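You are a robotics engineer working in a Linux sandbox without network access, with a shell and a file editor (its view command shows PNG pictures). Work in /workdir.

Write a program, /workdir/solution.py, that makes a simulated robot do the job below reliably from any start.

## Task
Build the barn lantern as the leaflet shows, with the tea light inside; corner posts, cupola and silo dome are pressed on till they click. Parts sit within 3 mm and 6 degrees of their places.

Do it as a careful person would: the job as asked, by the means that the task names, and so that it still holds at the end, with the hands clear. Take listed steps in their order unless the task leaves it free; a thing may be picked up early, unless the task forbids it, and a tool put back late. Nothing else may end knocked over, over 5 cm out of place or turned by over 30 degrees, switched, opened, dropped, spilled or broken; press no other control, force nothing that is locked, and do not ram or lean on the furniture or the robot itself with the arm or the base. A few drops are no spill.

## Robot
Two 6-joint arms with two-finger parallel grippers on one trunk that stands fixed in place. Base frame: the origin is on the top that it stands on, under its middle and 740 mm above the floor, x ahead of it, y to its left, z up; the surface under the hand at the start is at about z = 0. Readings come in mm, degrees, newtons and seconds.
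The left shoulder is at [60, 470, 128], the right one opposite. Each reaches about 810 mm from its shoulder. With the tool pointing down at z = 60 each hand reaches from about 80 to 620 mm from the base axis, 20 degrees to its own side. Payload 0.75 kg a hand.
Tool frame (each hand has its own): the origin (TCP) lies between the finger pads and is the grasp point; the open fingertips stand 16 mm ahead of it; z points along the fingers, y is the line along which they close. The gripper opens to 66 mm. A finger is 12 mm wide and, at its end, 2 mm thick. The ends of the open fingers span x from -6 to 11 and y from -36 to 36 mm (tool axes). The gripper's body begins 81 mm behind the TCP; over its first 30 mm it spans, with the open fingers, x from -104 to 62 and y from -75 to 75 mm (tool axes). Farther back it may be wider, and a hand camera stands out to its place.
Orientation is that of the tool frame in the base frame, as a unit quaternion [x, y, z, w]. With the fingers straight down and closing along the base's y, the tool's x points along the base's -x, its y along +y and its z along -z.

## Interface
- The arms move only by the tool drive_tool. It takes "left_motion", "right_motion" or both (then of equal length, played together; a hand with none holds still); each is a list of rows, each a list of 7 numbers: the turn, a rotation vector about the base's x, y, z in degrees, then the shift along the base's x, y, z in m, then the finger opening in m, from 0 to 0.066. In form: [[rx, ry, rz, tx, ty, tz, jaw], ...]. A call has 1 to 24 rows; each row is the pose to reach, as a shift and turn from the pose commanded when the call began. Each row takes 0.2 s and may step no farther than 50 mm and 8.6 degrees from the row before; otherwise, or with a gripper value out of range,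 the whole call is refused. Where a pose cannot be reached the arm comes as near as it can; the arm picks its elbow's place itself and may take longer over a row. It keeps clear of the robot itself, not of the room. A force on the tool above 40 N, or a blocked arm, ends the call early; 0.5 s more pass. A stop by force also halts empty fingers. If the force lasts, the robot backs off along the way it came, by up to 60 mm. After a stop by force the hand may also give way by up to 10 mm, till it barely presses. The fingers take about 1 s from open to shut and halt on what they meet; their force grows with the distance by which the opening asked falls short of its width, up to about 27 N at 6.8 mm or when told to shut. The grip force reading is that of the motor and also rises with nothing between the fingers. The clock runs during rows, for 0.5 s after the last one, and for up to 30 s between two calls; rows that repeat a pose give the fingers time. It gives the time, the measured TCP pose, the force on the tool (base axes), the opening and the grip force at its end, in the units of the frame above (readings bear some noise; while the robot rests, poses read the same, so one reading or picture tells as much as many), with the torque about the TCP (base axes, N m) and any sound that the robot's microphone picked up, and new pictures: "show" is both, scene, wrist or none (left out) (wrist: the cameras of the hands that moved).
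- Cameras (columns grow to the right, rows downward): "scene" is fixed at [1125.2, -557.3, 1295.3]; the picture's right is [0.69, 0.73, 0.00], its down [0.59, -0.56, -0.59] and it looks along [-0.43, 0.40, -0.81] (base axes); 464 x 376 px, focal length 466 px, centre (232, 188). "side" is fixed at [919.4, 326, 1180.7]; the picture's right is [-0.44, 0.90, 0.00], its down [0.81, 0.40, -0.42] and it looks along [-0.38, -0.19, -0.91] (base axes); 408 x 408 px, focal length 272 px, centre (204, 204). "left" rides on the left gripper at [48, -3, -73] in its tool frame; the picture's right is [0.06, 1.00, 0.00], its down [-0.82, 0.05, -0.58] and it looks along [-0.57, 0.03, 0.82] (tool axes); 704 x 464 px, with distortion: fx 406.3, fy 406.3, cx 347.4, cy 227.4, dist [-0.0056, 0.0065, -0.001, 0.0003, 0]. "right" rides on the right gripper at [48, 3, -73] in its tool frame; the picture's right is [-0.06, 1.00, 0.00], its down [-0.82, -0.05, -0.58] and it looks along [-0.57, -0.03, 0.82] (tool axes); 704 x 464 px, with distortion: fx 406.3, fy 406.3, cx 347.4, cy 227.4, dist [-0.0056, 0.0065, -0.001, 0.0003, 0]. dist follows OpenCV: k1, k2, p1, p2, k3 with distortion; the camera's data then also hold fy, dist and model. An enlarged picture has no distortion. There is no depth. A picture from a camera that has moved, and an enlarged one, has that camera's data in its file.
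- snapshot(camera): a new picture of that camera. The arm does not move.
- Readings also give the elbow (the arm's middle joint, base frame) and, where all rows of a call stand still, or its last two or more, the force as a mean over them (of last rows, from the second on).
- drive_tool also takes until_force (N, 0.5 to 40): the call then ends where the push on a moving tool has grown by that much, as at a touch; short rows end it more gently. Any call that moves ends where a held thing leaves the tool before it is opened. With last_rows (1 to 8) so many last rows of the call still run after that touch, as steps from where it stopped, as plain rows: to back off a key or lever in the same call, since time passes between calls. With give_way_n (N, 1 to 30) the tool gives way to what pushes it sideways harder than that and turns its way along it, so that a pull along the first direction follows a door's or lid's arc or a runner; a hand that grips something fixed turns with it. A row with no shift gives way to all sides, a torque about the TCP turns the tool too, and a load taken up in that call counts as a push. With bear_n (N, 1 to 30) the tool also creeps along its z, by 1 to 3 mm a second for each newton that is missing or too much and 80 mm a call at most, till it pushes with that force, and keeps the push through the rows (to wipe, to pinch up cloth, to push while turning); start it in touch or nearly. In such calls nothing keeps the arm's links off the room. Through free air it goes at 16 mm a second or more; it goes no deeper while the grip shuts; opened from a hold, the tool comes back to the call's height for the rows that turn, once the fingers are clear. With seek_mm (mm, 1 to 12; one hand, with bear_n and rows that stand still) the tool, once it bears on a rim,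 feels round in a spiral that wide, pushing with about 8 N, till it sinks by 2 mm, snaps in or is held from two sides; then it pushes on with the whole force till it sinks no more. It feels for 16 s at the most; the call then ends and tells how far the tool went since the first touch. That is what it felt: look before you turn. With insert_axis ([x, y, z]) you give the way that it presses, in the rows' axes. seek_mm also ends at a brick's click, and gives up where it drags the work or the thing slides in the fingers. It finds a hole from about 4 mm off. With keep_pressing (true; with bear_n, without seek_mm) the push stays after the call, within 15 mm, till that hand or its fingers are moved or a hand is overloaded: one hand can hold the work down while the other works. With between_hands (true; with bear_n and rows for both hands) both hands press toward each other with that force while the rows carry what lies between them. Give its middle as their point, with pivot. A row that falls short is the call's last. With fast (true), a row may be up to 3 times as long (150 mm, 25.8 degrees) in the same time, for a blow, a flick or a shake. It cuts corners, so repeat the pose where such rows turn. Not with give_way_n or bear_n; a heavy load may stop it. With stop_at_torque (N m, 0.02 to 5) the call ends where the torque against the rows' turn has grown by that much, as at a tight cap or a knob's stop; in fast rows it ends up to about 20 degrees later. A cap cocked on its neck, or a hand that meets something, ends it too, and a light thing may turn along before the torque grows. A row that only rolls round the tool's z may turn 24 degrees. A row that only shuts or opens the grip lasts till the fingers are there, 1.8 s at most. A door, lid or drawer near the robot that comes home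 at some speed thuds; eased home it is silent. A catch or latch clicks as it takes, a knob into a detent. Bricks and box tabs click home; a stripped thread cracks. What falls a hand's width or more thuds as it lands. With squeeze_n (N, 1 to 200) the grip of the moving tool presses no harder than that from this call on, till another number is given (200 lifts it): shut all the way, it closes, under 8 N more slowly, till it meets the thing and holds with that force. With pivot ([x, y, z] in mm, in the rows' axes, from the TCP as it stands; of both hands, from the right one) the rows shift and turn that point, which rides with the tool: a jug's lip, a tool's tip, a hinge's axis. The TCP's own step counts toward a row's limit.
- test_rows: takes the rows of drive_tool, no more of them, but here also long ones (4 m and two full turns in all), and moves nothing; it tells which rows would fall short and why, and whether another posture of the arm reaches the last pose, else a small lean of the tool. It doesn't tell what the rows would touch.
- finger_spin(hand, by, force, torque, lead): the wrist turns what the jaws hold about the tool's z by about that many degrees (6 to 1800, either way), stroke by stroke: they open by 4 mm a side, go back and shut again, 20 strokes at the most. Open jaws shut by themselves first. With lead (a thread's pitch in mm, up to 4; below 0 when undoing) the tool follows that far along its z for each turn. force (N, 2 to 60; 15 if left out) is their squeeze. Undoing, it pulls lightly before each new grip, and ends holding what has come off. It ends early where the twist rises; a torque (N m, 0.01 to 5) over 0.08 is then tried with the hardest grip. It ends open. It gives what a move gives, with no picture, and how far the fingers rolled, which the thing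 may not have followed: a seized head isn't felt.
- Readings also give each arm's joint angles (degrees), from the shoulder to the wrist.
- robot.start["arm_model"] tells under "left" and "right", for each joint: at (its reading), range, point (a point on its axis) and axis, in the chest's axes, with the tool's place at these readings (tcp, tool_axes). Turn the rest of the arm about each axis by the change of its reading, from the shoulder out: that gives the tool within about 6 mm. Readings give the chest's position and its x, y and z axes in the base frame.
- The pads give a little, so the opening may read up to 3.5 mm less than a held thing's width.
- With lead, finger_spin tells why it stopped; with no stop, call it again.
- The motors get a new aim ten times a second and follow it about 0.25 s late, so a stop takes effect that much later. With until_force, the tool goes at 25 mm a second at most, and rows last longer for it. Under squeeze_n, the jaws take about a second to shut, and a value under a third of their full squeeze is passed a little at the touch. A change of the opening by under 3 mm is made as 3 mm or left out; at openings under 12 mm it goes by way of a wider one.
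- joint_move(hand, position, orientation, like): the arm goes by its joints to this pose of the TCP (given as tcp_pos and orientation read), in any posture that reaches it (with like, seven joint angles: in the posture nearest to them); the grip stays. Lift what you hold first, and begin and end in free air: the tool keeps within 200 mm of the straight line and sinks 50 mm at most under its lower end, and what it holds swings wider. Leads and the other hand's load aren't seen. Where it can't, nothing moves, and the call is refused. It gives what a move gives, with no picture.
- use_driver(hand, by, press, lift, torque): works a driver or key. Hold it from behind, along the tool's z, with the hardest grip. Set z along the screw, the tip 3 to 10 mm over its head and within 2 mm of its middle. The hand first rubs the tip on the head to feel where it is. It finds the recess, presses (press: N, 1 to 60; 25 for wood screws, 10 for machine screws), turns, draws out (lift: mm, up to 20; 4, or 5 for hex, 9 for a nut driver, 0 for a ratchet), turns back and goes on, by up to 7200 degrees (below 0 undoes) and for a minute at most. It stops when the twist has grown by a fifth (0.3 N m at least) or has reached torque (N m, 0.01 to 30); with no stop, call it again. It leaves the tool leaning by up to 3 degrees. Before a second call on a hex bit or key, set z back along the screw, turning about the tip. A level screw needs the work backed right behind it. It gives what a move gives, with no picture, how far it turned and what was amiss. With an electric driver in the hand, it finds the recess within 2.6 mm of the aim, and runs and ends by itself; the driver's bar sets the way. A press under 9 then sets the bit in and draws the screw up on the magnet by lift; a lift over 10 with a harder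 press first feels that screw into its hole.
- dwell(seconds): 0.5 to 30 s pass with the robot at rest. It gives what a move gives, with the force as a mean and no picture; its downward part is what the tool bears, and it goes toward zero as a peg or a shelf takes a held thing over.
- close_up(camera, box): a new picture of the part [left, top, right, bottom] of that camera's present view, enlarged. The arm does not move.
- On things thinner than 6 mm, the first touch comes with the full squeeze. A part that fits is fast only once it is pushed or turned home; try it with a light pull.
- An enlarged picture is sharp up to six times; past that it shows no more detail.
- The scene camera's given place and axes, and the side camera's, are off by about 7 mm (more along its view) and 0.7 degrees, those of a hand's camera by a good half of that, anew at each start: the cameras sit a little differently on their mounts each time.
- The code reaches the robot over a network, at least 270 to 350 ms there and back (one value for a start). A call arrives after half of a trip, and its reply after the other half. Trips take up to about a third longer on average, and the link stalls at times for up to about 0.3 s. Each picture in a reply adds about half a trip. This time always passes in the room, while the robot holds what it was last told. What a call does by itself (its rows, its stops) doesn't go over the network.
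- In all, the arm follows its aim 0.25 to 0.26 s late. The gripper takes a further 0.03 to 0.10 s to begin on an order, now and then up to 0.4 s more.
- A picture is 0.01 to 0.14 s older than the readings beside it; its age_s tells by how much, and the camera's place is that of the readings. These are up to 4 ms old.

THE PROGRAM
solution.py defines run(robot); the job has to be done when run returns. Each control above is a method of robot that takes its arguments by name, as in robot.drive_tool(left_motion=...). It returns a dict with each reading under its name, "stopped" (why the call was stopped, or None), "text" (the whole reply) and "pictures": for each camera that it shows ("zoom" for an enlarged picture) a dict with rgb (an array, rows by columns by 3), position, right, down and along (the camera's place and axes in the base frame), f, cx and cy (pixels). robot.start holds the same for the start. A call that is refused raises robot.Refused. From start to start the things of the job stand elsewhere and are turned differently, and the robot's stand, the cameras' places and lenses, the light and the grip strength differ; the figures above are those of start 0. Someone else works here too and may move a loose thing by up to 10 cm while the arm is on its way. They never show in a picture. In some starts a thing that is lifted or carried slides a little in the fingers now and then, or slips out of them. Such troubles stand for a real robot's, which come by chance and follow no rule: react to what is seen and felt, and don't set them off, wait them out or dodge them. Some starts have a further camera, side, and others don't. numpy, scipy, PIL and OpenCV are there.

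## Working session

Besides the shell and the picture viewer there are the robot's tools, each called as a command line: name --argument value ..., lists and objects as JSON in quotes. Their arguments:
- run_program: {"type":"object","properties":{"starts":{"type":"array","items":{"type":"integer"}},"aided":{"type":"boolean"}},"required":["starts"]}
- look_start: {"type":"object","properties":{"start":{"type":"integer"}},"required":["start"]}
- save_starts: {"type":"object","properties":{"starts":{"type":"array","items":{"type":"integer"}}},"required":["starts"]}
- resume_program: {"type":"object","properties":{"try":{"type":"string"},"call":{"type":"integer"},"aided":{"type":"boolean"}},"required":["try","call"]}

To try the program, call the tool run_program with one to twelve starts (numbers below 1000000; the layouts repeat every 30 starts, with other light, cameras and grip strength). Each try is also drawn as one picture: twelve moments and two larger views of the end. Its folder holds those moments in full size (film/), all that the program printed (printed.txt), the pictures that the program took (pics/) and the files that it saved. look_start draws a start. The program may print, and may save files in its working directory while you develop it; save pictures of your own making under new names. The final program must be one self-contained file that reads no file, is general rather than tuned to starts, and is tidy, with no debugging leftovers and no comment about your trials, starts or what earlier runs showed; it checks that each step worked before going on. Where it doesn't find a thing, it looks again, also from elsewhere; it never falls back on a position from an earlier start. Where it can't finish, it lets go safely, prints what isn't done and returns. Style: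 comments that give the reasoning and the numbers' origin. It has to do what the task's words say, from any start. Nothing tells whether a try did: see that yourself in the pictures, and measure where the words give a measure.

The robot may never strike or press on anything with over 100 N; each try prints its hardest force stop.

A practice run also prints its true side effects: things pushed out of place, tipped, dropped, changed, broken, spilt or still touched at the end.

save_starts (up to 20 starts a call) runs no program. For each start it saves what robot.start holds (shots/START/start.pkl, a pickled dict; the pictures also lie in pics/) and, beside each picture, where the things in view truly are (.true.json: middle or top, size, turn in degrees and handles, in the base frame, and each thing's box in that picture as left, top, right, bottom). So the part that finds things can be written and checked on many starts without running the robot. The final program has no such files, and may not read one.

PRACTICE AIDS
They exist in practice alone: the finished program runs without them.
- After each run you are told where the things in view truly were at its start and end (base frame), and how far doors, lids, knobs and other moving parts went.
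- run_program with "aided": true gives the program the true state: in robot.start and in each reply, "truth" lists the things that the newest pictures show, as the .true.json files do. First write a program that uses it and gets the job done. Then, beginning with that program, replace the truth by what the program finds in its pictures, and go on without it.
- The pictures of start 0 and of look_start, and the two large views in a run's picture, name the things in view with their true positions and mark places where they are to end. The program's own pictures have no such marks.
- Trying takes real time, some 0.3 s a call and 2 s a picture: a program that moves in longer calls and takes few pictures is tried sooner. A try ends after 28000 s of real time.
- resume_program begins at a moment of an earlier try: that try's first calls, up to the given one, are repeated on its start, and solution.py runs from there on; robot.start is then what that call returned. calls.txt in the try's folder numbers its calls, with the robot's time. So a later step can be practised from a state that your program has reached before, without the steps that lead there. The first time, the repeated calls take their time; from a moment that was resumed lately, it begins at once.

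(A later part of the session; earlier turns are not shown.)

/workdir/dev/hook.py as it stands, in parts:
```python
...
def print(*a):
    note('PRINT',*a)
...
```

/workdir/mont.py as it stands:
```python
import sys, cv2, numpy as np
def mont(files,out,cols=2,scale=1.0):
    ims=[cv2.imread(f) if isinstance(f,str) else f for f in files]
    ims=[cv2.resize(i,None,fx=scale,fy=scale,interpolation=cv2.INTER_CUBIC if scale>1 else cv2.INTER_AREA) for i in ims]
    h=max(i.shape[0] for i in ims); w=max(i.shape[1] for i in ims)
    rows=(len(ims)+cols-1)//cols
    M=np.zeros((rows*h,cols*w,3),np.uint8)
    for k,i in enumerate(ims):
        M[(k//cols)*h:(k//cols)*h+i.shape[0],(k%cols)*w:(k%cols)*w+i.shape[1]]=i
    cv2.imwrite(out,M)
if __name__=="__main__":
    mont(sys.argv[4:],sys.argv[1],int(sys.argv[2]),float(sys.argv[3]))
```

run_program --starts '[140,145,146,148,120,121,122,123,124,125,126,127]' --aided false

```text
start 140: the program ran to its end; ended at 2361 s after 1247 calls; force stops 0; side effects: none; picture: runs/035_start140/film.png
truly, at the start (base frame, mm): barn yard base middle [508.0, -34.0, 7.0], turned 80.0 degrees; led tea light middle [584.0, -317.0, 27.0], turned 12.0 degrees; barn side wall middle [503.0, -245.0, 40.0], turned 77.0 degrees; barn side wall middle [551.0, 148.0, 40.0], turned 81.0 degrees; barn door wall middle [435.0, -360.0, 60.0], turned 77.0 degrees; barn rear wall middle [531.0, 280.0, 60.0], turned 81.0 degrees; barn roof middle [357.0, -320.0, 43.0], turned 159.0 degrees; fish weather vane middle [348.0, 265.0, 15.0], turned -138.0 degrees; barn silo middle [475.0, 316.0, 58.0], turned 73.0 degrees; picket fence middle [476.0, 154.0, 28.0], turned 81.0 degrees; barn corner post middle [534.0, -417.0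, 45.0], turned 77.0 degrees; barn corner post middle [645.0, 295.0, 45.0], turned 81.0 degrees; barn corner post middle [547.0, -364.0, 45.0], turned 77.0 degrees; barn corner post middle [636.0, 241.0, 45.0], turned 81.0 degrees; barn cupola middle [316.0, 141.0, 14.0], turned 169.0 degrees; silo dome middle [657.0, 57.0, 16.0], turned 46.0 degrees
truly, at the end (base frame, mm): barn yard base middle [387.0, -2.0, 7.0], turned 80.0 degrees; led tea light middle [382.0, -30.0, 24.0], turned 31.0 degrees; barn side wall middle [375.0, -71.0, 47.0], turned -10.0 degrees; barn side wall middle [390.0, 11.0, 47.0], turned 170.0 degrees; barn door wall middle [427.0, -37.0, 67.0], turned -100.0 degrees; barn rear wall middle [337.0, -21.0, 67.0], turned -100.0 degrees; barn roof middle [382.0, -29.0, 107.0], turned -100.0 degrees; fish weather vane middle [382.0, -29.0, 173.0], turned 80.0 degrees; barn silo middle [376.0, 63.0, 55.0], turned -82.0 degrees; picket fence middle [446.0, 50.0, 25.0], turned 80.0 degrees; barn corner post middle [420.0, -79.0, 42.0], turned 80.0 degrees; barn corner post middle [345.0, 20.0, 42.0], turned 79.0 degrees; barn corner post middle [329.0, -63.0, 42.0], turned 170.0 degrees; barn corner post middle [435.0, 3.0, 42.0], turned 80.0 degrees; barn cupola middle [382.0, -29.0, 152.0], turned -77.0 degrees; silo dome middle [376.0, 63.0, 109.0], turned -49.0 degrees
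Setback: no hand can take the cupola to its seat.
Setback: no hand can take the cupola to its seat.
Setback: no hand can take the cupola to its seat.
Setback: no hand can take the cupola to its seat.
Setback: no hand can take the cupola to its seat.

start 145: the program ran to its end; ended at 2779 s after 1358 calls; force stops 0; side effects: none; picture: runs/035_start145/film.png
truly, at the start (base frame, mm): barn yard base middle [492.0, 224.0, 7.0], turned -3.0 degrees; led tea light middle [632.0, -25.0, 27.0], turned -82.0 degrees; barn side wall middle [547.0, 1.0, 40.0], turned 106.0 degrees; barn side wall middle [460.0, 412.0, 40.0], turned 101.0 degrees; barn door wall middle [544.0, -132.0, 60.0], turned 106.0 degrees; barn rear wall middle [396.0, 529.0, 60.0], turned 101.0 degrees; barn roof middle [444.0, -49.0, 43.0], turned 106.0 degrees; fish weather vane middle [324.0, 310.0, 15.0], turned -126.0 degrees; barn silo middle [302.0, 507.0, 58.0], turned 139.0 degrees; picket fence middle [387.0, 393.0, 28.0], turned 101.0 degrees; barn corner post middle [659.0, -134.0, 45.0], turned 106.0 degrees; barn corner post middle [497.0, 583.0, 45.0], turned 101.0 degrees; barn corner post middle [643.0, -81.0, 45.0], turned 106.0 degrees; barn corner post middle [508.0, 529.0, 45.0], turned 101.0 degrees; barn cupola middle [251.0, 441.0, 14.0], turned 139.0 degrees; silo dome middle [575.0, 433.0, 18.0], turned 102.0 degrees
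truly, at the end (base frame, mm): barn yard base middle [416.0, 155.0, 7.0], turned 57.0 degrees; led tea light middle [401.0, 132.0, 24.0], turned 144.0 degrees; barn side wall middle [377.0, 96.0, 47.0], turned 146.0 degrees; barn side wall middle [423.0, 166.0, 47.0], turned 147.0 degrees; barn door wall middle [439.0, 105.0, 67.0], turned 57.0 degrees; barn rear wall middle [362.0, 156.0, 67.0], turned 57.0 degrees; barn roof middle [401.0, 130.0, 107.0], turned -123.0 degrees; fish weather vane middle [401.0, 130.0, 173.0], turned 57.0 degrees; barn silo middle [432.0, 218.0, 55.0], turned -132.0 degrees; picket fence middle [490.0, 180.0, 25.0], turned 57.0 degrees; barn corner post middle [339.0, 122.0, 42.0], turned 147.0 degrees; barn corner post middle [385.0, 192.0, 42.0], turned 57.0 degrees; barn corner post middle [416.0, 71.0, 42.0], turned 147.0 degrees; barn corner post middle [462.0, 141.0, 42.0], turned -33.0 degrees; barn cupola middle [401.0, 130.0, 152.0], turned 116.0 degrees; silo dome middle [432.0, 218.0, 109.0], turned -4.0 degrees
Setback: no hand can take the tea light to its seat.
Setback: no hand can take the tea light to its seat.
Setback: no hand can take the tea light to its seat.
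Setback: no hand can take the tea light to its seat.

start 146: the program ran to its end; ended at 2384 s after 1277 calls; force stops 0; side effects: none; picture: runs/035_start146/film.png
truly, at the start (base frame, mm): barn yard base middle [473.0, 74.0, 7.0], turned -88.0 degrees; led tea light middle [593.0, -90.0, 27.0], turned -71.0 degrees; barn side wall middle [526.0, -156.0, 40.0], turned 106.0 degrees; barn side wall middle [540.0, 278.0, 40.0], turned 89.0 degrees; barn door wall middle [521.0, -289.0, 60.0], turned 106.0 degrees; barn rear wall middle [502.0, 405.0, 60.0], turned 89.0 degrees; barn roof middle [422.0, -205.0, 43.0], turned 106.0 degrees; fish weather vane middle [364.0, 204.0, 15.0], turned -12.0 degrees; barn silo middle [377.0, 468.0, 58.0], turned -130.0 degrees; picket fence middle [465.0, 274.0, 28.0], turned 89.0 degrees; barn corner post middle [636.0, -291.0, 45.0], turned 106.0 degrees; barn corner post middle [612.0, 436.0, 45.0], turned 89.0 degrees; barn corner post middle [621.0, -238.0, 45.0], turned 106.0 degrees; barn corner post middle [611.0, 381.0, 45.0], turned 89.0 degrees; barn cupola middle [323.0, 329.0, 14.0], turned 89.0 degrees; silo dome middle [655.0, 327.0, 19.0], turned 42.0 degrees
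truly, at the end (base frame, mm): barn yard base middle [399.0, 18.0, 7.0], turned 94.0 degrees; led tea light middle [401.0, -9.0, 24.0], turned -48.0 degrees; barn side wall middle [404.0, -51.0, 47.0], turned 4.0 degrees; barn side wall middle [398.0, 32.0, 47.0], turned 4.0 degrees; barn door wall middle [447.0, -7.0, 67.0], turned 94.0 degrees; barn rear wall middle [355.0, -13.0, 67.0], turned 94.0 degrees; barn roof middle [400.0, -10.0, 107.0], turned -86.0 degrees; fish weather vane middle [400.0, -9.0, 173.0], turned 95.0 degrees; barn silo middle [372.0, 78.0, 55.0], turned -128.0 degrees; picket fence middle [443.0, 83.0, 25.0], turned -86.0 degrees; barn corner post middle [450.0, -49.0, 42.0], turned -176.0 degrees; barn corner post middle [444.0, 35.0, 42.0], turned -86.0 degrees; barn corner post middle [358.0, -55.0, 42.0], turned -86.0 degrees; barn corner post middle [352.0, 29.0, 42.0], turned -86.0 degrees; barn cupola middle [400.0, -10.0, 152.0], turned 120.0 degrees; silo dome middle [372.0, 78.0, 109.0], turned -4.0 degrees

start 148: the program ran to its end; ended at 2452 s after 1365 calls; force stops 0; side effects: none; picture: runs/035_start148/film.png
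truly, at the start (base frame, mm): barn yard base middle [558.0, 74.0, 7.0], turned 17.0 degrees; led tea light middle [672.0, -63.0, 23.0], turned -66.0 degrees; barn side wall middle [567.0, -150.0, 40.0], turned 102.0 degrees; barn side wall middle [487.0, 261.0, 40.0], turned 100.0 degrees; barn door wall middle [555.0, -283.0, 60.0], turned 102.0 degrees; barn rear wall middle [425.0, 379.0, 60.0], turned 100.0 degrees; barn roof middle [454.0, -239.0, 43.0], turned 32.0 degrees; fish weather vane middle [326.0, 141.0, 15.0], turned 3.0 degrees; barn silo middle [308.0, 367.0, 58.0], turned -117.0 degrees; picket fence middle [414.0, 243.0, 28.0], turned 100.0 degrees; barn corner post middle [669.0, -291.0, 45.0], turned 102.0 degrees; barn corner post middle [527.0, 431.0, 45.0], turned 100.0 degrees; barn corner post middle [658.0, -238.0, 45.0], turned 102.0 degrees; barn corner post middle [537.0, 377.0, 45.0], turned 100.0 degrees; barn cupola middle [269.0, 251.0, 11.0], turned -179.0 degrees; silo dome middle [572.0, 215.0, 20.0], turned -157.0 degrees
truly, at the end (base frame, mm): barn yard base middle [397.0, -2.0, 7.0], turned 92.0 degrees; led tea light middle [398.0, -30.0, 24.0], turned -23.0 degrees; barn side wall middle [399.0, -71.0, 47.0], turned 2.0 degrees; barn side wall middle [396.0, 12.0, 47.0], turned 2.0 degrees; barn door wall middle [444.0, -29.0, 67.0], turned 92.0 degrees; barn rear wall middle [352.0, -32.0, 67.0], turned 92.0 degrees; barn roof middle [399.0, -30.0, 107.0], turned 92.0 degrees; fish weather vane middle [399.0, -30.0, 173.0], turned 92.0 degrees; barn silo middle [373.0, 59.0, 55.0], turned -139.0 degrees; picket fence middle [443.0, 61.0, 25.0], turned -88.0 degrees; barn corner post middle [445.0, -70.0, 42.0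], turned -178.0 degrees; barn corner post middle [350.0, 10.0, 42.0], turned -88.0 degrees; barn corner post middle [353.0, -74.0, 42.0], turned -88.0 degrees; barn corner post middle [442.0, 14.0, 42.0], turned -178.0 degrees; barn cupola middle [399.0, -30.0, 152.0], turned 144.0 degrees; silo dome middle [373.0, 59.0, 109.0], turned 1.0 degrees
Setback: no hand can take the tea light to its seat.
Setback: no hand can take the tea light to its seat.
Setback: no hand can take the tea light to its seat.

start 120: the program ran to its end; ended at 2344 s after 1363 calls; force stops 2, the hardest at 43 N; side effects: none; picture: runs/035_start120/film.png
truly, at the start (base frame, mm): barn yard base middle [508.0, -4.0, 7.0], turned -146.0 degrees; led tea light middle [560.0, -379.0, 27.0], turned 129.0 degrees; barn side wall middle [524.0, -236.0, 40.0], turned 102.0 degrees; barn side wall middle [556.0, 210.0, 40.0], turned 85.0 degrees; barn door wall middle [510.0, -368.0, 60.0], turned 102.0 degrees; barn rear wall middle [527.0, 339.0, 60.0], turned 85.0 degrees; barn roof middle [408.0, -307.0, 43.0], turned 15.0 degrees; fish weather vane middle [267.0, 270.0, 15.0], turned 72.0 degrees; barn silo middle [482.0, 319.0, 58.0], turned -81.0 degrees; picket fence middle [481.0, 211.0, 28.0], turned 85.0 degrees; barn corner post middle [625.0, -379.0, 45.0], turned 102.0 degrees; barn corner post middle [639.0, 364.0, 45.0], turned 85.0 degrees; barn corner post middle [614.0, -325.0, 45.0], turned 102.0 degrees; barn corner post middle [635.0, 309.0, 45.0], turned 85.0 degrees; barn cupola middle [363.0, 321.0, 14.0], turned 133.0 degrees; silo dome middle [652.0, 208.0, 20.0], turned -89.0 degrees
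truly, at the end (base frame, mm): barn yard base middle [385.0, 26.0, 7.0], turned 79.0 degrees; led tea light middle [379.0, -2.0, 24.0], turned 91.0 degrees; barn side wall middle [372.0, -43.0, 47.0], turned 169.0 degrees; barn side wall middle [388.0, 39.0, 47.0], turned -11.0 degrees; barn door wall middle [425.0, -10.0, 67.0], turned -101.0 degrees; barn rear wall middle [335.0, 7.0, 67.0], turned 79.0 degrees; barn roof middle [380.0, -2.0, 107.0], turned 79.0 degrees; fish weather vane middle [380.0, -2.0, 173.0], turned 79.0 degrees; barn silo middle [375.0, 91.0, 55.0], turned 73.0 degrees; picket fence middle [444.0, 78.0, 25.0], turned 79.0 degrees; barn corner post middle [327.0, -34.0, 42.0], turned -12.0 degrees; barn corner post middle [342.0, 48.0, 42.0], turned -11.0 degrees; barn corner post middle [417.0, -51.0, 42.0], turned 80.0 degrees; barn corner post middle [433.0, 31.0, 42.0], turned -10.0 degrees; barn cupola middle [380.0, -2.0, 152.0], turned 97.0 degrees; silo dome middle [375.0, 91.0, 109.0], turned 146.0 degrees
Perhaps not done: a post is in its place, but no click was heard from it.

start 121: the program ran to its end; ended at 2471 s after 1404 calls; force stops 0; side effects: none; picture: runs/035_start121/film.png
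truly, at the start (base frame, mm): barn yard base middle [533.0, -11.0, 7.0], turned 94.0 degrees; led tea light middle [685.0, -313.0, 23.0], turned -44.0 degrees; barn side wall middle [561.0, -219.0, 40.0], turned 91.0 degrees; barn side wall middle [548.0, 195.0, 40.0], turned 93.0 degrees; barn door wall middle [523.0, -346.0, 60.0], turned 91.0 degrees; barn rear wall middle [501.0, 319.0, 60.0], turned 93.0 degrees; barn roof middle [448.0, -241.0, 43.0], turned 91.0 degrees; fish weather vane middle [368.0, 97.0, 15.0], turned 151.0 degrees; barn silo middle [446.0, 293.0, 58.0], turned -18.0 degrees; picket fence middle [473.0, 186.0, 28.0], turned 93.0 degrees; barn corner post middle [634.0, -377.0, 45.0], turned 91.0 degrees; barn corner post middle [609.0, 358.0, 45.0], turned 93.0 degrees; barn corner post middle [633.0, -322.0, 45.0], turned 91.0 degrees; barn corner post middle [612.0, 303.0, 45.0], turned 93.0 degrees; barn cupola middle [344.0, 289.0, 14.0], turned -73.0 degrees; silo dome middle [667.0, 149.0, 18.0], turned -118.0 degrees
truly, at the end (base frame, mm): barn yard base middle [403.0, -36.0, 7.0], turned 96.0 degrees; led tea light middle [406.0, -63.0, 24.0], turned 102.0 degrees; barn side wall middle [410.0, -105.0, 47.0], turned 6.0 degrees; barn side wall middle [402.0, -22.0, 47.0], turned -175.0 degrees; barn door wall middle [452.0, -59.0, 67.0], turned -85.0 degrees; barn rear wall middle [360.0, -68.0, 67.0], turned -85.0 degrees; barn roof middle [406.0, -64.0, 107.0], turned 96.0 degrees; fish weather vane middle [406.0, -63.0, 173.0], turned 95.0 degrees; barn silo middle [375.0, 24.0, 55.0], turned 19.0 degrees; picket fence middle [445.0, 30.0, 25.0], turned 95.0 degrees; barn corner post middle [456.0, -101.0, 42.0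], turned -175.0 degrees; barn corner post middle [356.0, -26.0, 42.0], turned 95.0 degrees; barn corner post middle [364.0, -110.0, 42.0], turned 95.0 degrees; barn corner post middle [447.0, -17.0, 42.0], turned 6.0 degrees; barn cupola middle [406.0, -64.0, 152.0], turned 98.0 degrees; silo dome middle [375.0, 24.0, 109.0], turned 72.0 degrees

start 122: the program ran to its end; ended at 2242 s after 1279 calls; force stops 0; side effects: none; picture: runs/035_start122/film.png
truly, at the start (base frame, mm): barn yard base middle [467.0, 89.0, 7.0], turned -103.0 degrees; led tea light middle [541.0, -277.0, 27.0], turned -129.0 degrees; barn side wall middle [517.0, -151.0, 40.0], turned 90.0 degrees; barn side wall middle [558.0, 292.0, 40.0], turned 83.0 degrees; barn door wall middle [477.0, -278.0, 60.0], turned 90.0 degrees; barn rear wall middle [533.0, 423.0, 60.0], turned 83.0 degrees; barn roof middle [406.0, -135.0, 43.0], turned -31.0 degrees; fish weather vane middle [413.0, 272.0, 23.0], turned 158.0 degrees; barn silo middle [586.0, 447.0, 58.0], turned 169.0 degrees; picket fence middle [483.0, 296.0, 28.0], turned 83.0 degrees; barn corner post middle [587.0, -311.0, 45.0], turned 90.0 degrees; barn corner post middle [646.0, 443.0, 45.0], turned 83.0 degrees; barn corner post middle [587.0, -256.0, 45.0], turned 90.0 degrees; barn corner post middle [640.0, 388.0, 45.0], turned 83.0 degrees; barn cupola middle [364.0, 324.0, 14.0], turned 173.0 degrees; silo dome middle [659.0, 319.0, 20.0], turned -125.0 degrees
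truly, at the end (base frame, mm): barn yard base middle [407.0, 68.0, 7.0], turned 76.0 degrees; led tea light middle [400.0, 41.0, 24.0], turned -53.0 degrees; barn side wall middle [391.0, 1.0, 47.0], turned -14.0 degrees; barn side wall middle [410.0, 82.0, 47.0], turned -13.0 degrees; barn door wall middle [445.0, 30.0, 67.0], turned -103.0 degrees; barn rear wall middle [356.0, 52.0, 67.0], turned 76.0 degrees; barn roof middle [401.0, 41.0, 107.0], turned 77.0 degrees; fish weather vane middle [401.0, 41.0, 173.0], turned 77.0 degrees; barn silo middle [400.0, 134.0, 55.0], turned -127.0 degrees; picket fence middle [469.0, 117.0, 25.0], turned -104.0 degrees; barn corner post middle [346.0, 11.0, 42.0], turned 77.0 degrees; barn corner post middle [366.0, 93.0, 42.0], turned -104.0 degrees; barn corner post middle [436.0, -11.0, 42.0], turned 167.0 degrees; barn corner post middle [455.0, 71.0, 42.0], turned -14.0 degrees; barn cupola middle [401.0, 41.0, 152.0], turned 105.0 degrees; silo dome middle [400.0, 134.0, 109.0], turned 105.0 degrees

start 123: the program ran to its end; ended at 2389 s after 1323 calls; force stops 0; side effects: none; picture: runs/035_start123/film.png
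truly, at the start (base frame, mm): barn yard base middle [534.0, 102.0, 7.0], turned -157.0 degrees; led tea light middle [613.0, -121.0, 27.0], turned 135.0 degrees; barn side wall middle [525.0, -128.0, 40.0], turned 99.0 degrees; barn side wall middle [483.0, 282.0, 40.0], turned 96.0 degrees; barn door wall middle [504.0, -260.0, 60.0], turned 99.0 degrees; barn rear wall middle [431.0, 404.0, 60.0], turned 96.0 degrees; barn roof middle [416.0, -165.0, 43.0], turned 99.0 degrees; fish weather vane middle [265.0, 309.0, 15.0], turned -5.0 degrees; barn silo middle [362.0, 414.0, 58.0], turned 71.0 degrees; picket fence middle [409.0, 269.0, 28.0], turned 96.0 degrees; barn corner post middle [618.0, -276.0, 45.0], turned 99.0 degrees; barn corner post middle [537.0, 448.0, 45.0], turned 96.0 degrees; barn corner post middle [610.0, -222.0, 45.0], turned 99.0 degrees; barn corner post middle [542.0, 393.0, 45.0], turned 96.0 degrees; barn cupola middle [320.0, 181.0, 14.0], turned -130.0 degrees; silo dome middle [532.0, 271.0, 20.0], turned -116.0 degrees
truly, at the end (base frame, mm): barn yard base middle [378.0, 26.0, 7.0], turned 100.0 degrees; led tea light middle [383.0, -1.0, 24.0], turned -140.0 degrees; barn side wall middle [390.0, -43.0, 47.0], turned 10.0 degrees; barn side wall middle [376.0, 39.0, 47.0], turned 10.0 degrees; barn door wall middle [428.0, 6.0, 67.0], turned -80.0 degrees; barn rear wall middle [337.0, -10.0, 67.0], turned 100.0 degrees; barn roof middle [382.0, -2.0, 107.0], turned -80.0 degrees; fish weather vane middle [381.0, -2.0, 173.0], turned 100.0 degrees; barn silo middle [345.0, 83.0, 55.0], turned 82.0 degrees; picket fence middle [415.0, 94.0, 25.0], turned -80.0 degrees; barn corner post middle [344.0, -51.0, 42.0],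 turned -170.0 degrees; barn corner post middle [420.0, 47.0, 42.0], turned -80.0 degrees; barn corner post middle [435.0, -36.0, 42.0], turned 100.0 degrees; barn corner post middle [330.0, 32.0, 42.0], turned -81.0 degrees; barn cupola middle [382.0, -2.0, 152.0], turned 126.0 degrees; silo dome middle [345.0, 83.0, 109.0], turned 32.0 degrees
Setback: something near the side wall has been moved.

start 124: the program ran to its end; ended at 2393 s after 1209 calls; force stops 0; side effects: none; picture: runs/035_start124/film.png
truly, at the start (base frame, mm): barn yard base middle [544.0, -41.0, 7.0], turned -114.0 degrees; led tea light middle [543.0, -283.0, 27.0], turned -9.0 degrees; barn side wall middle [467.0, -253.0, 40.0], turned 96.0 degrees; barn side wall middle [530.0, 171.0, 40.0], turned 84.0 degrees; barn door wall middle [442.0, -384.0, 60.0], turned 96.0 degrees; barn rear wall middle [505.0, 302.0, 60.0], turned 84.0 degrees; barn roof middle [369.0, -256.0, 43.0], turned -92.0 degrees; fish weather vane middle [353.0, 109.0, 15.0], turned 162.0 degrees; barn silo middle [427.0, 376.0, 58.0], turned -105.0 degrees; picket fence middle [455.0, 175.0, 28.0], turned 84.0 degrees; barn corner post middle [555.0, -404.0, 45.0], turned 96.0 degrees; barn corner post middle [618.0, 322.0, 45.0], turned 84.0 degrees; barn corner post middle [548.0, -350.0, 45.0], turned 96.0 degrees; barn corner post middle [612.0, 267.0, 45.0], turned 84.0 degrees; barn cupola middle [362.0, 207.0, 22.0], turned 116.0 degrees; silo dome middle [629.0, 185.0, 20.0], turned -93.0 degrees
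truly, at the end (base frame, mm): barn yard base middle [428.0, -54.0, 7.0], turned 111.0 degrees; led tea light middle [437.0, -80.0, 24.0], turned -75.0 degrees; barn side wall middle [422.0, -41.0, 47.0], turned 21.0 degrees; barn side wall middle [453.0, -119.0, 47.0], turned -159.0 degrees; barn door wall middle [481.0, -63.0, 67.0], turned 111.0 degrees; barn rear wall middle [395.0, -97.0, 67.0], turned -69.0 degrees; barn roof middle [438.0, -80.0, 107.0], turned 111.0 degrees; fish weather vane middle [438.0, -79.0, 173.0], turned 112.0 degrees; barn silo middle [385.0, -4.0, 55.0], turned -24.0 degrees; picket fence middle [450.0, 21.0, 25.0], turned 111.0 degrees; barn corner post middle [380.0, -57.0, 42.0], turned -159.0 degrees; barn corner post middle [496.0, -102.0, 42.0], turned -159.0 degrees; barn corner post middle [465.0, -24.0, 42.0], turned -158.0 degrees; barn corner post middle [410.0, -136.0, 42.0], turned -159.0 degrees; barn cupola middle [438.0, -80.0, 152.0], turned 108.0 degrees; silo dome middle [385.0, -4.0, 109.0], turned -167.0 degrees

start 125: the program ran to its end; ended at 2364 s after 1328 calls; force stops 0; side effects: none; picture: runs/035_start125/film.png
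truly, at the start (base frame, mm): barn yard base middle [454.0, 66.0, 7.0], turned -25.0 degrees; led tea light middle [556.0, -177.0, 27.0], turned 88.0 degrees; barn side wall middle [507.0, -169.0, 40.0], turned 102.0 degrees; barn side wall middle [511.0, 274.0, 40.0], turned 88.0 degrees; barn door wall middle [495.0, -301.0, 60.0], turned 102.0 degrees; barn rear wall middle [474.0, 402.0, 60.0], turned 88.0 degrees; barn roof middle [383.0, -176.0, 43.0], turned 118.0 degrees; fish weather vane middle [317.0, 254.0, 15.0], turned -88.0 degrees; barn silo middle [404.0, 463.0, 58.0], turned 22.0 degrees; picket fence middle [436.0, 271.0, 28.0], turned 88.0 degrees; barn corner post middle [610.0, -310.0, 45.0], turned 102.0 degrees; barn corner post middle [585.0, 432.0, 45.0], turned 88.0 degrees; barn corner post middle [598.0, -256.0, 45.0], turned 102.0 degrees; barn corner post middle [583.0, 377.0, 45.0], turned 88.0 degrees; barn cupola middle [293.0, 363.0, 14.0], turned -34.0 degrees; silo dome middle [623.0, 226.0, 19.0], turned 132.0 degrees
truly, at the end (base frame, mm): barn yard base middle [367.0, 47.0, 7.0], turned 79.0 degrees; led tea light middle [362.0, 19.0, 24.0], turned 60.0 degrees; barn side wall middle [354.0, -22.0, 47.0], turned 169.0 degrees; barn side wall middle [370.0, 60.0, 47.0], turned -11.0 degrees; barn door wall middle [407.0, 10.0, 67.0], turned -101.0 degrees; barn rear wall middle [317.0, 28.0, 67.0], turned 79.0 degrees; barn roof middle [362.0, 19.0, 107.0], turned -101.0 degrees; fish weather vane middle [362.0, 20.0, 173.0], turned 79.0 degrees; barn silo middle [357.0, 111.0, 55.0], turned 56.0 degrees; picket fence middle [427.0, 98.0, 25.0], turned -101.0 degrees; barn corner post middle [309.0, -13.0, 42.0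], turned 79.0 degrees; barn corner post middle [415.0, 52.0, 42.0], turned 169.0 degrees; barn corner post middle [399.0, -31.0, 42.0], turned 79.0 degrees; barn corner post middle [325.0, 69.0, 42.0], turned -101.0 degrees; barn cupola middle [362.0, 19.0, 152.0], turned 173.0 degrees; silo dome middle [357.0, 111.0, 109.0], turned -11.0 degrees
Setback: the base is no longer where it was.

start 126: the program ran to its end; ended at 2807 s after 1589 calls; force stops 0; side effects: none; picture: runs/035_start126/film.png
truly, at the start (base frame, mm): barn yard base middle [470.0, -111.0, 7.0], turned -169.0 degrees; led tea light middle [413.0, -416.0, 27.0], turned -69.0 degrees; barn side wall middle [411.0, -321.0, 40.0], turned 87.0 degrees; barn side wall middle [543.0, 93.0, 40.0], turned 75.0 degrees; barn door wall middle [365.0, -446.0, 60.0], turned 87.0 degrees; barn rear wall middle [537.0, 226.0, 60.0], turned 75.0 degrees; barn roof middle [313.0, -296.0, 43.0], turned -83.0 degrees; fish weather vane middle [336.0, 65.0, 4.0], turned 124.0 degrees; barn silo middle [448.0, 222.0, 58.0], turned -110.0 degrees; picket fence middle [470.0, 107.0, 28.0], turned 75.0 degrees; barn corner post middle [474.0, -484.0, 45.0], turned 87.0 degrees; barn corner post middle [652.0, 229.0, 45.0], turned 75.0 degrees; barn corner post middle [476.0, -429.0, 45.0], turned 87.0 degrees; barn corner post middle [638.0, 176.0, 45.0], turned 75.0 degrees; barn cupola middle [347.0, 171.0, 14.0], turned 20.0 degrees; silo dome middle [646.0, 20.0, 18.0], turned -123.0 degrees
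truly, at the end (base frame, mm): barn yard base middle [371.0, -79.0, 7.0], turned -19.0 degrees; led tea light middle [344.0, -70.0, 24.0], turned -149.0 degrees; barn side wall middle [384.0, -84.0, 47.0], turned 71.0 degrees; barn side wall middle [305.0, -58.0, 47.0], turned 71.0 degrees; barn door wall middle [330.0, -114.0, 67.0], turned 161.0 degrees; barn rear wall middle [358.0, -27.0, 67.0], turned 162.0 degrees; barn roof middle [344.0, -71.0, 107.0], turned 162.0 degrees; fish weather vane middle [345.0, -70.0, 173.0], turned -18.0 degrees; barn silo middle [437.0, -78.0, 55.0], turned 103.0 degrees; picket fence middle [414.0, -145.0, 25.0], turned 162.0 degrees; barn corner post middle [369.0, -127.0, 42.0], turned 161.0 degrees; barn corner post middle [319.0, -13.0, 42.0], turned -19.0 degrees; barn corner post middle [290.0, -101.0, 42.0], turned 71.0 degrees; barn corner post middle [399.0, -40.0, 42.0], turned -19.0 degrees; barn cupola middle [344.0, -71.0, 152.0], turned -42.0 degrees; silo dome middle [437.0, -78.0, 109.0], turned -163.0 degrees

start 127: the program ran to its end; ended at 3465 s after 2213 calls; force stops 0; side effects: none; picture: runs/035_start127/film.png
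truly, at the start (base frame, mm): barn yard base middle [500.0, 10.0, 7.0], turned -177.0 degrees; led tea light middle [612.0, -351.0, 27.0], turned 87.0 degrees; barn side wall middle [571.0, -207.0, 40.0], turned 105.0 degrees; barn side wall middle [516.0, 237.0, 40.0], turned 94.0 degrees; barn door wall middle [564.0, -340.0, 60.0], turned 105.0 degrees; barn rear wall middle [466.0, 360.0, 60.0], turned 94.0 degrees; barn roof middle [466.0, -255.0, 43.0], turned 105.0 degrees; fish weather vane middle [269.0, 316.0, 15.0], turned -12.0 degrees; barn silo middle [384.0, 320.0, 58.0], turned -5.0 degrees; picket fence middle [441.0, 226.0, 28.0], turned 94.0 degrees; barn corner post middle [679.0, -344.0, 45.0], turned 105.0 degrees; barn corner post middle [573.0, 402.0, 45.0], turned 94.0 degrees; barn corner post middle [665.0, -291.0, 45.0], turned 105.0 degrees; barn corner post middle [577.0, 347.0, 45.0], turned 94.0 degrees; barn cupola middle [345.0, 254.0, 22.0], turned -16.0 degrees; silo dome middle [628.0, 180.0, 18.0], turned 170.0 degrees
truly, at the end (base frame, mm): barn yard base middle [422.0, -18.0, 7.0], turned 93.0 degrees; led tea light middle [423.0, -45.0, 24.0], turned -2.0 degrees; barn side wall middle [425.0, -88.0, 47.0], turned 3.0 degrees; barn side wall middle [421.0, -4.0, 47.0], turned 3.0 degrees; barn door wall middle [469.0, -44.0, 67.0], turned -87.0 degrees; barn rear wall middle [377.0, -48.0, 67.0], turned 93.0 degrees; barn roof middle [423.0, -46.0, 107.0], turned -87.0 degrees; fish weather vane middle [423.0, -45.0, 173.0], turned 94.0 degrees; barn silo middle [397.0, 42.0, 55.0], turned 66.0 degrees; picket fence middle [466.0, 46.0, 25.0], turned 92.0 degrees; barn corner post middle [471.0, -86.0, 42.0],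 turned 92.0 degrees; barn corner post middle [467.0, -2.0, 42.0], turned -88.0 degrees; barn corner post middle [379.0, -90.0, 42.0], turned -87.0 degrees; barn corner post middle [375.0, -6.0, 42.0], turned -88.0 degrees; barn cupola middle [423.0, -46.0, 152.0], turned 156.0 degrees; silo dome middle [397.0, 42.0, 109.0], turned 169.0 degrees
Setback: the fence doesn't go into its seat.
Setback: the fence doesn't go into its seat.
```

```bash
cd /workdir; ls runs/035_start127/pics/*.png | sed 's/.*\///' | sort -n | awk -F_ '$1>1230 && $1<1420' | tr '\n' ' '; cat dev/mont.py | head -20
```

```text
1231_left.png 1232_zoom.png 1234_left.png 1235_zoom.png 1250_right.png 1251_zoom.png 1253_right.png 1254_zoom.png 1255_left.png 1256_zoom.png 1258_right.png 1259_zoom.png 1260_left.png 1261_zoom.png 1276_right.png 1277_zoom.png 1278_left.png 1279_zoom.png 1287_right.png 1288_zoom.png 1289_left.png 1290_zoom.png 1291_zoom.png 1292_zoom.png 1297_left.png 1298_zoom.png 1300_left.png 1301_zoom.png 1317_zoom.png 1318_zoom.png 1321_left.png 1322_zoom.png 1325_left.png 1326_zoom.png 1329_left.png 1330_zoom.png 1332_left.png 1333_zoom.png 1342_right.png 1343_zoom.png 1346_right.png 1347_zoom.png 1348_left.png 1349_zoom.png 1351_right.png 1352_zoom.png 1353_left.png 1354_zoom.png 1369_right.png 1370_zoom.png 1371_left.png 1372_zoom.png 1376_right.png 1377_zoom.png 1378_left.png 1379_zoom.png 1383_right.png 1384_zoom.png 1387_right.png 1388_zoom.png 1393_left.png 1394_zoom.png 1397_left.png 1398_zoom.png 1402_right.png 1403_zoom.png 1405_right.png 1406_zoom.png 1407_zoom.png 1408_zoom.png 1412_left.png 1413_zoom.png 1415_left.png 1416_zoom.png cat: dev/mont.py: No such file or directory
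```

```bash
cd /workdir && ls runs/035_start127/pics/*.png | sed 's/.*\///' | sort -n | awk -F_ '$1>1420 && $1<1640' | grep -v zoom| sed 's/.png//' | tr '\n' ' '; cat > tmp/mz.py <<'E'
import sys,glob,cv2,numpy as np
run=sys.argv[1]; ims=[]
for n in sys.argv[2:]:
    f=glob.glob(f'runs/{run}/pics/{int(n):03d}_*.png')[0]; im=cv2.resize(cv2.imread(f),(470,310),interpolation=cv2.INTER_AREA); cv2.putText(im,n,(3,15),0,.5,(255,0,255)); ims.append(im)
while len(ims)%3: ims.append(ims[0]*0)
cv2.imwrite('tmp/mz.png',np.vstack([np.hstack(ims[i:i+3]) for i in range(0,len(ims),3)]))
E
for f in runs/02[3-9]*/notes.txt runs/032*/notes.txt; do awk -v f=$f '/CARRY fence/{on=1} on&&/gauge fence.*seat/{n++} /DONE fence/{if(on){print n; exit}}' $f; done | sort -n | uniq -c
```

```text
1423_left 1432_right 1436_right 1438_left 1441_right 1444_left 1459_right 1461_left 1478_right 1480_left 1496_right 1498_left 1513_right 1515_left 1531_right 1533_left 1552_right 1556_right 1558_left 1561_right 1563_left 1583_right 1585_left 1600_right 1602_left 1617_right 1619_left 1634_right 1636_left      64 4
      1 5
```

```bash
cd /workdir && python3 tmp/mz.py 035_start127 1433 1437 1439 1442 1460 1462 1479 1481 1497; grep -A9 "CARRY fence" runs/032_start{20,25,57}/notes.txt -h | grep -E "sink" | cut -c1-200
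```

```text
1332 2467.6   sink  (-0.8 -0.2 9.8) (0.1 0.2 6.9) (0.7 -0.4 6.7) (0.3 -0.6 6.0) (0.0 -0.1 3.2 p1) f2
1337 2472.8   sink  (0.0 -0.1 3.2) (0.5 -0.2 2.7 p1) (-0.2 0.0 0.0 p3) (0.1 -0.1 0.0 p3) (0.6 -0.6 -0.0 p5) (0.7 -0.6 -0.0 p7) f6
1328 2673.8   sink  (-0.4 1.1 10.6) (-0.6 0.4 9.1) (0.7 -1.0 8.5) (0.4 -0.8 8.5) (-0.4 -0.2 5.3 p1) (-0.6 0.1 2.2 p1) f3
1333 2679.0   sink  (-0.6 0.1 2.2) (-0.4 -0.3 -0.5 p1) (-0.2 -0.5 -0.5 p1) (-0.0 -0.5 -0.6 p3) (0.0 -0.4 -0.7 p5) (0.0 -0.4 -0.7 p7) f9
1196 2173.2   sink  (-0.4 0.3 10.5) (-0.6 0.1 7.9) (0.6 -0.2 7.2) (0.0 0.6 6.0) (-0.0 -0.4 4.8) (0.2 -0.3 3.6) f3
1202 2179.3   sink  (0.2 -0.3 3.6) (-0.4 0.5 1.2 p1) (-0.4 0.2 -0.9 p1) (-0.3 0.1 -0.8 p1) (-0.2 -0.0 -0.8 p3) (-0.1 -0.1 -0.9 p5) (0.1 -0.1 -0.9 p7) f9Traceback (most recent call last):
  File "/workdir/tmp/mz.py", line 4, in <module>
    f=glob.glob(f'runs/{run}/pics/{int(n):03d}_*.png')[0]; im=cv2.resize(cv2.imread(f),(470,310),interpolation=cv2.INTER_AREA); cv2.putText(im,n,(3,15),0,.5,(255,0,255)); ims.append(im)
      ~~~~~~~~~~~~~~~~~~~~~~~~~~~~~~~~~~~~~~~~~~~~~~~~^^^
IndexError: list index out of range
```

View /workdir/tmp/mz.png

```text
The path /workdir/tmp/mz.png does not exist. Please provide a valid path.
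```

```bash
cd /workdir && ls runs/035_start127/pics/ | grep -E "^14[2-9][0-9]_.*png" | tr '\n' ' '; sed -i "s/f=glob.glob(f'runs\/{run}\/pics\/{int(n):03d}_\*.png')\[0\]/f=(glob.glob(f'runs\/{run}\/pics\/{int(n):03d}_*.png') or glob.glob(f'runs\/{run}\/pics\/{int(n)-1:03d}_*.png'))[0]/" tmp/mz.py; python3 tmp/mz.py 035_start127 1433 1437 1439 1442 1460 1462 1479 1481 1497
```

```text
1420_left.png 1421_zoom.png 1423_left.png 1424_zoom.png 1432_right.png 1433_zoom.png 1436_right.png 1437_zoom.png 1438_left.png 1439_zoom.png 1441_right.png 1443_zoom.png 1444_left.png 1445_zoom.png 1459_right.png 1460_zoom.png 1461_left.png 1462_zoom.png 1478_right.png 1479_zoom.png 1480_left.png 1481_zoom.png 1496_right.png 1497_zoom.png 1498_left.png 1499_zoom.png 
```

View /workdir/tmp/mz.png

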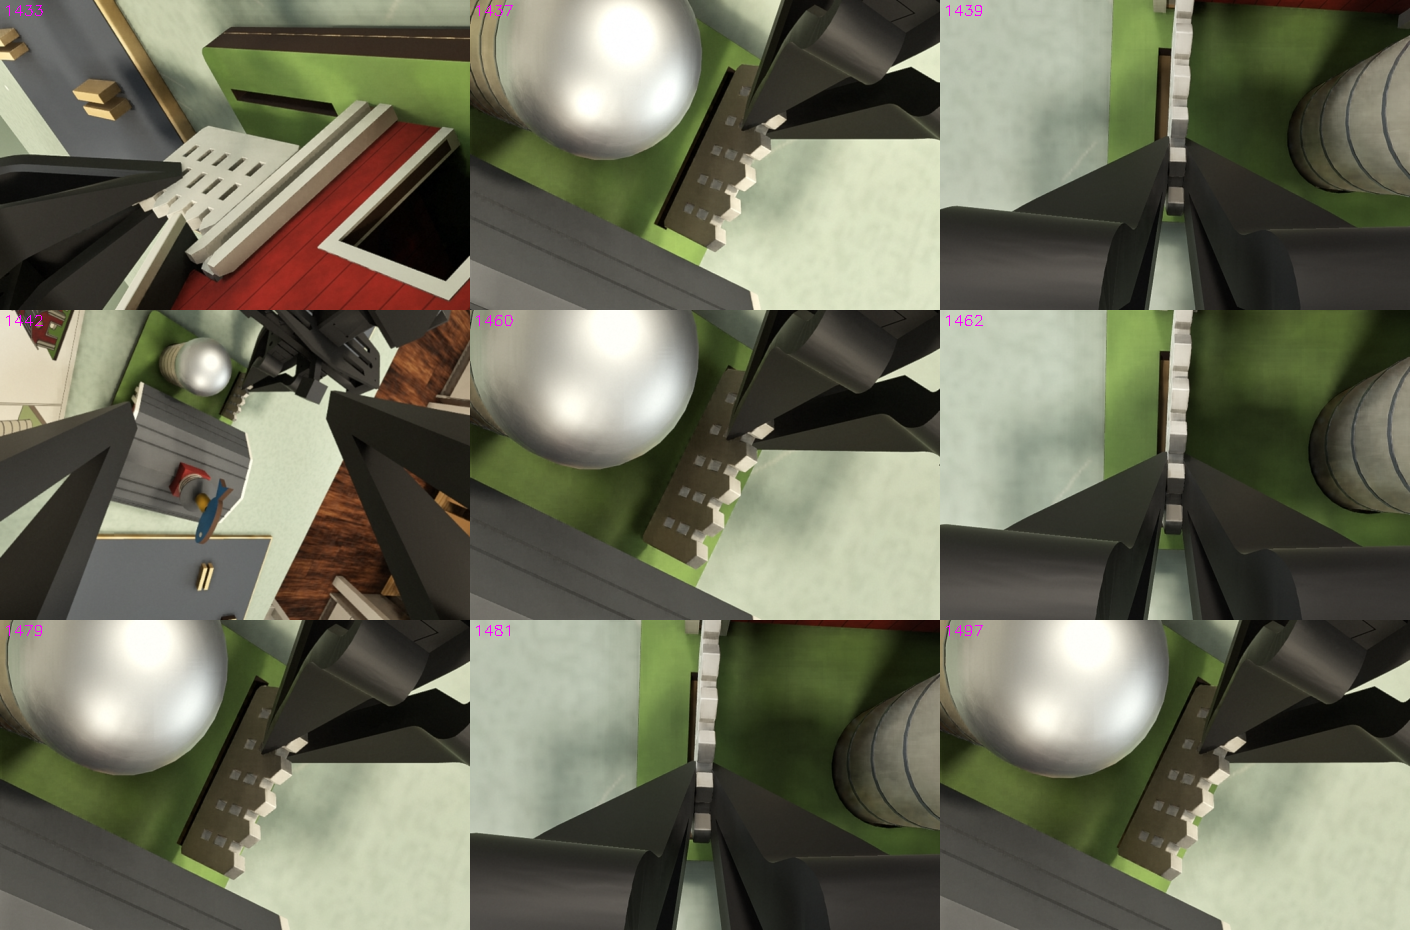

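```bash
cd /workdir && sed -n 1445,1459p runs/035_start127/calls.txt | tr '\n' ';'; cat > solution.py <<'E'
def run(robot):
    s=robot.start
    print(s["left_tcp_pos"], s["left_orientation"], s["left_contact_force"], s["left_finger_gap"])
    t=robot.snapshot(camera="right").get("truth") or []
    robot.close_up(camera="right", box=[270,70,446,186])
    robot.snapshot(camera="left")
    robot.close_up(camera="scene", box=[150,100,400,300])
    print([(x["name"],x["centre"],x.get("yaw"),x.get("tilt")) for x in t if "fence" in x["name"] or "base" in x["name"]])
E
```

```text
1445 2553.7 s drive_tool;1446 2554.9 s drive_tool;1447 2555.2 s snapshot;1448 2555.7 s close_up;1449 2556.2 s snapshot;1450 2556.7 s close_up;1451 2558.6 s drive_tool;1452 2559.6 s drive_tool;1453 2560.6 s drive_tool;1454 2561.6 s drive_tool;1455 2562.7 s drive_tool;1456 2563.7 s drive_tool;1457 2564.7 s drive_tool;1458 2565.7 s drive_tool;1459 2566.8 s drive_tool;
```

resume_program --try "035_start127" --call 1451 --aided true

```text
start 127: the program ran to its end; ended at 2561 s after 4 calls; force stops 0; side effects: bl fence is still touched; picture: runs/036_start127/film.png
truly, at the start (base frame, mm): barn yard base middle [500.0, 10.0, 7.0], turned -177.0 degrees; led tea light middle [612.0, -351.0, 27.0], turned 87.0 degrees; barn side wall middle [571.0, -207.0, 40.0], turned 105.0 degrees; barn side wall middle [516.0, 237.0, 40.0], turned 94.0 degrees; barn door wall middle [564.0, -340.0, 60.0], turned 105.0 degrees; barn rear wall middle [466.0, 360.0, 60.0], turned 94.0 degrees; barn roof middle [466.0, -255.0, 43.0], turned 105.0 degrees; fish weather vane middle [269.0, 316.0, 15.0], turned -12.0 degrees; barn silo middle [384.0, 320.0, 58.0], turned -5.0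 degrees; picket fence middle [441.0, 226.0, 28.0], turned 94.0 degrees; barn corner post middle [679.0, -344.0, 45.0], turned 105.0 degrees; barn corner post middle [573.0, 402.0, 45.0], turned 94.0 degrees; barn corner post middle [665.0, -291.0, 45.0], turned 105.0 degrees; barn corner post middle [577.0, 347.0, 45.0], turned 94.0 degrees; barn cupola middle [345.0, 254.0, 22.0], turned -16.0 degrees; silo dome middle [628.0, 180.0, 18.0], turned 170.0 degrees
truly, at the end (base frame, mm): barn yard base middle [422.0, -18.0, 7.0], turned 92.0 degrees; led tea light middle [423.0, -45.0, 24.0], turned -2.0 degrees; barn side wall middle [425.0, -87.0, 47.0], turned 2.0 degrees; barn side wall middle [421.0, -4.0, 47.0], turned 3.0 degrees; barn door wall middle [469.0, -44.0, 67.0], turned -87.0 degrees; barn rear wall middle [377.0, -48.0, 67.0], turned 92.0 degrees; barn roof middle [424.0, -46.0, 107.0], turned -87.0 degrees; fish weather vane middle [424.0, -45.0, 173.0], turned 93.0 degrees; barn silo middle [397.0, 43.0, 55.0], turned 66.0 degrees; picket fence middle [465.0, 45.0, 39.0], turned 92.0 degrees; barn corner post middle [471.0, -86.0, 42.0], turned 92.0 degrees; barn corner post middle [467.0, -2.0, 42.0], turned -88.0 degrees; barn corner post middle [379.0, -90.0, 42.0], turned -87.0 degrees; barn corner post middle [375.0, -6.0, 42.0], turned -88.0 degrees; barn cupola middle [424.0, -46.0, 152.0], turned 156.0 degrees; silo dome middle [397.0, 43.0, 109.0], turned 169.0 degrees
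[465.9, 67.5, 56.1] [0.693, -0.667, 0.207, 0.18] [-9.5, 6.2, 0.7] 2.8
[('barn yard base', [422.0, -18.0, 7.0], 92.0, 0), ('picket fence', [465.0, 45.0, 39.0], 92.0, 0)]
```

```bash
cd /workdir; sed -n 1415,1560p runs/035_start127/calls.txt | awk '{printf "%s%s ", (NR%10==1? $1":" : ""), substr($4,1,1)}'; cat > solution.py <<'E'
def run(robot):
    def go(dx,dy,dz):
        s=robot.drive_tool(left_motion=[[0,0,0,dx/1000,dy/1000,dz/1000,0]])
        t=robot.close_up(camera="right", box=[270,70,446,186]).get("truth") or []
        print((dx,dy,dz),s["left_tcp_pos"], s["left_contact_force"],[(x["centre"],x.get("yaw"),x.get("tilt")) for x in t if "fence" in x["name"] or "base" in x["name"]])
    for _ in range(10): go(0,0,-1.5)
    for _ in range(8): go(1.5,0,0)
E
```

```text
1415:c d d d d d d d d d 1425:d d d d d s c s c d 1435:d d d d d d d d d d 1445:d d s c s c d d d d 1455:d d d d d d d d d d 1465:s c s c d d d d d d 1475:d d d d d d d d d d 1485:d s c d d s c s c d 1495:s c s c d d d d d d 1505:d d d d d d d d d d 1515:d s c s c d d d d d 1525:d d d d d d d d s c 1535:s c d d d d d d d d 1545:d d d d d s c s c d 1555:d d d d d d 
```

resume_program --try "035_start127" --call 1451 --aided true

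```text
start 127: the program ran to its end; ended at 2586 s after 36 calls; force stops 0; side effects: bl fence is still touched; picture: runs/037_start127/film.png
truly, at the start (base frame, mm): barn yard base middle [500.0, 10.0, 7.0], turned -177.0 degrees; led tea light middle [612.0, -351.0, 27.0], turned 87.0 degrees; barn side wall middle [571.0, -207.0, 40.0], turned 105.0 degrees; barn side wall middle [516.0, 237.0, 40.0], turned 94.0 degrees; barn door wall middle [564.0, -340.0, 60.0], turned 105.0 degrees; barn rear wall middle [466.0, 360.0, 60.0], turned 94.0 degrees; barn roof middle [466.0, -255.0, 43.0], turned 105.0 degrees; fish weather vane middle [269.0, 316.0, 15.0], turned -12.0 degrees; barn silo middle [384.0, 320.0, 58.0], turned -5.0 degrees; picket fence middle [441.0, 226.0, 28.0], turned 94.0 degrees; barn corner post middle [679.0, -344.0, 45.0], turned 105.0 degrees; barn corner post middle [573.0, 402.0, 45.0], turned 94.0 degrees; barn corner post middle [665.0, -291.0, 45.0], turned 105.0 degrees; barn corner post middle [577.0, 347.0, 45.0], turned 94.0 degrees; barn cupola middle [345.0, 254.0, 22.0], turned -16.0 degrees; silo dome middle [628.0, 180.0, 18.0], turned 170.0 degrees
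truly, at the end (base frame, mm): barn yard base middle [425.0, -18.0, 7.0], turned 91.0 degrees; barn side wall middle [426.0, -88.0, 47.0], turned 1.0 degrees; barn side wall middle [424.0, -4.0, 47.0], turned 1.0 degrees; barn door wall middle [471.0, -46.0, 67.0], turned -89.0 degrees; barn rear wall middle [379.0, -47.0, 67.0], turned 91.0 degrees; barn roof middle [426.0, -47.0, 107.0], turned -89.0 degrees; fish weather vane middle [426.0, -46.0, 173.0], turned 92.0 degrees; barn silo middle [402.0, 43.0, 55.0], turned 64.0 degrees; picket fence middle [473.0, 39.0, 33.0], turned 91.0 degrees; barn corner post middle [472.0, -88.0, 42.0], turned 90.0 degrees; barn corner post middle [471.0, -4.0, 42.0], turned -90.0 degrees; barn corner post middle [380.0, -89.0, 42.0], turned -89.0 degrees; barn corner post middle [379.0, -5.0, 42.0], turned -90.0 degrees; barn cupola middle [426.0, -47.0, 152.0], turned 154.0 degrees; silo dome middle [402.0, 43.0, 109.0], turned 167.0 degrees; barn lantern parts board middle [476.0, 299.0, 10.0], turned 94.0 degrees
(0, 0, -1.5) [466.1, 67.2, 56.2] [-4.9, 3.0, 3.0] [([422.0, -18.0, 7.0], 92.0, 0), ([465.0, 44.0, 40.0], 92.0, 1)]
(0, 0, -1.5) [466.5, 67.6, 54.5] [-6.8, 4.4, 2.1] [([422.0, -18.0, 7.0], 92.0, 0), ([466.0, 44.0, 38.0], 92.0, 1)]
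(0, 0, -1.5) [466.9, 67.4, 53.9] [-6.4, 4.2, 2.9] [([422.0, -18.0, 7.0], 92.0, 0), ([466.0, 44.0, 37.0], 92.0, 1)]
(0, 0, -1.5) [467.3, 67.1, 51.9] [-4.7, 2.7, 3.0] [([422.0, -18.0, 7.0], 92.0, 0), ([467.0, 44.0, 35.0], 92.0, 1)]
(0, 0, -1.5) [467.4, 67.0, 50.7] [-6.3, 5.0, 3.1] [([422.0, -18.0, 7.0], 92.0, 0), ([467.0, 44.0, 34.0], 92.0, 1)]
(0, 0, -1.5) [468.1, 66.7, 50.5] [-3.2, 1.5, 4.2] [([422.0, -18.0, 7.0], 92.0, 0), ([467.0, 44.0, 34.0], 92.0, 1)]
(0, 0, -1.5) [468.1, 66.5, 50.4] [-6.6, 3.7, 3.8] [([422.0, -18.0, 7.0], 92.0, 0), ([467.0, 43.0, 34.0], 92.0, 1)]
(0, 0, -1.5) [468.2, 66.5, 50.4] [-1.5, 1.9, 5.1] [([422.0, -18.0, 7.0], 92.0, 0), ([468.0, 43.0, 34.0], 92.0, 1)]
(0, 0, -1.5) [468.3, 66.4, 50.4] [-2.1, 1.5, 6.5] [([422.0, -18.0, 7.0], 92.0, 0), ([468.0, 43.0, 34.0], 92.0, 1)]
(0, 0, -1.5) [468.4, 66.3, 50.3] [-2.1, 2.1, 7.5] [([422.0, -18.0, 7.0], 92.0, 0), ([468.0, 43.0, 34.0], 92.0, 1)]
(1.5, 0, 0) [468.5, 65.6, 50.0] [-6.3, 5.2, 8.1] [([422.0, -18.0, 7.0], 92.0, 0), ([468.0, 43.0, 34.0], 92.0, 1)]
(1.5, 0, 0) [468.6, 65.5, 50.0] [-11.8, 9.4, 6.9] [([422.0, -18.0, 7.0], 92.0, 0), ([468.0, 42.0, 34.0], 92.0, 1)]
(1.5, 0, 0) [469.5, 65.0, 50.0] [-11.9, 9.7, 8.3] [([422.0, -18.0, 7.0], 92.0, 0), ([469.0, 42.0, 34.0], 92.0, 1)]
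(1.5, 0, 0) [470.2, 64.4, 49.9] [-12.8, 8.8, 7.6] [([423.0, -18.0, 7.0], 92.0, 0), ([469.0, 41.0, 34.0], 92.0, 1)]
(1.5, 0, 0) [470.8, 63.8, 49.9] [-12.3, 9.4, 7.8] [([423.0, -18.0, 7.0], 92.0, 0), ([470.0, 41.0, 34.0], 92.0, 1)]
(1.5, 0, 0) [471.6, 63.2, 50.0] [-14.2, 9.7, 7.7] [([424.0, -18.0, 7.0], 91.0, 0), ([471.0, 40.0, 34.0], 91.0, 1)]
(1.5, 0, 0) [472.6, 62.6, 49.8] [-13.2, 9.0, 7.7] [([424.0, -18.0, 7.0], 91.0, 0), ([472.0, 39.0, 33.0], 91.0, 1)]
(1.5, 0, 0) [473.9, 62.0, 49.7] [-12.9, 9.1, 7.5] [([425.0, -18.0, 7.0], 91.0, 0), ([473.0, 39.0, 33.0], 91.0, 2)]
```

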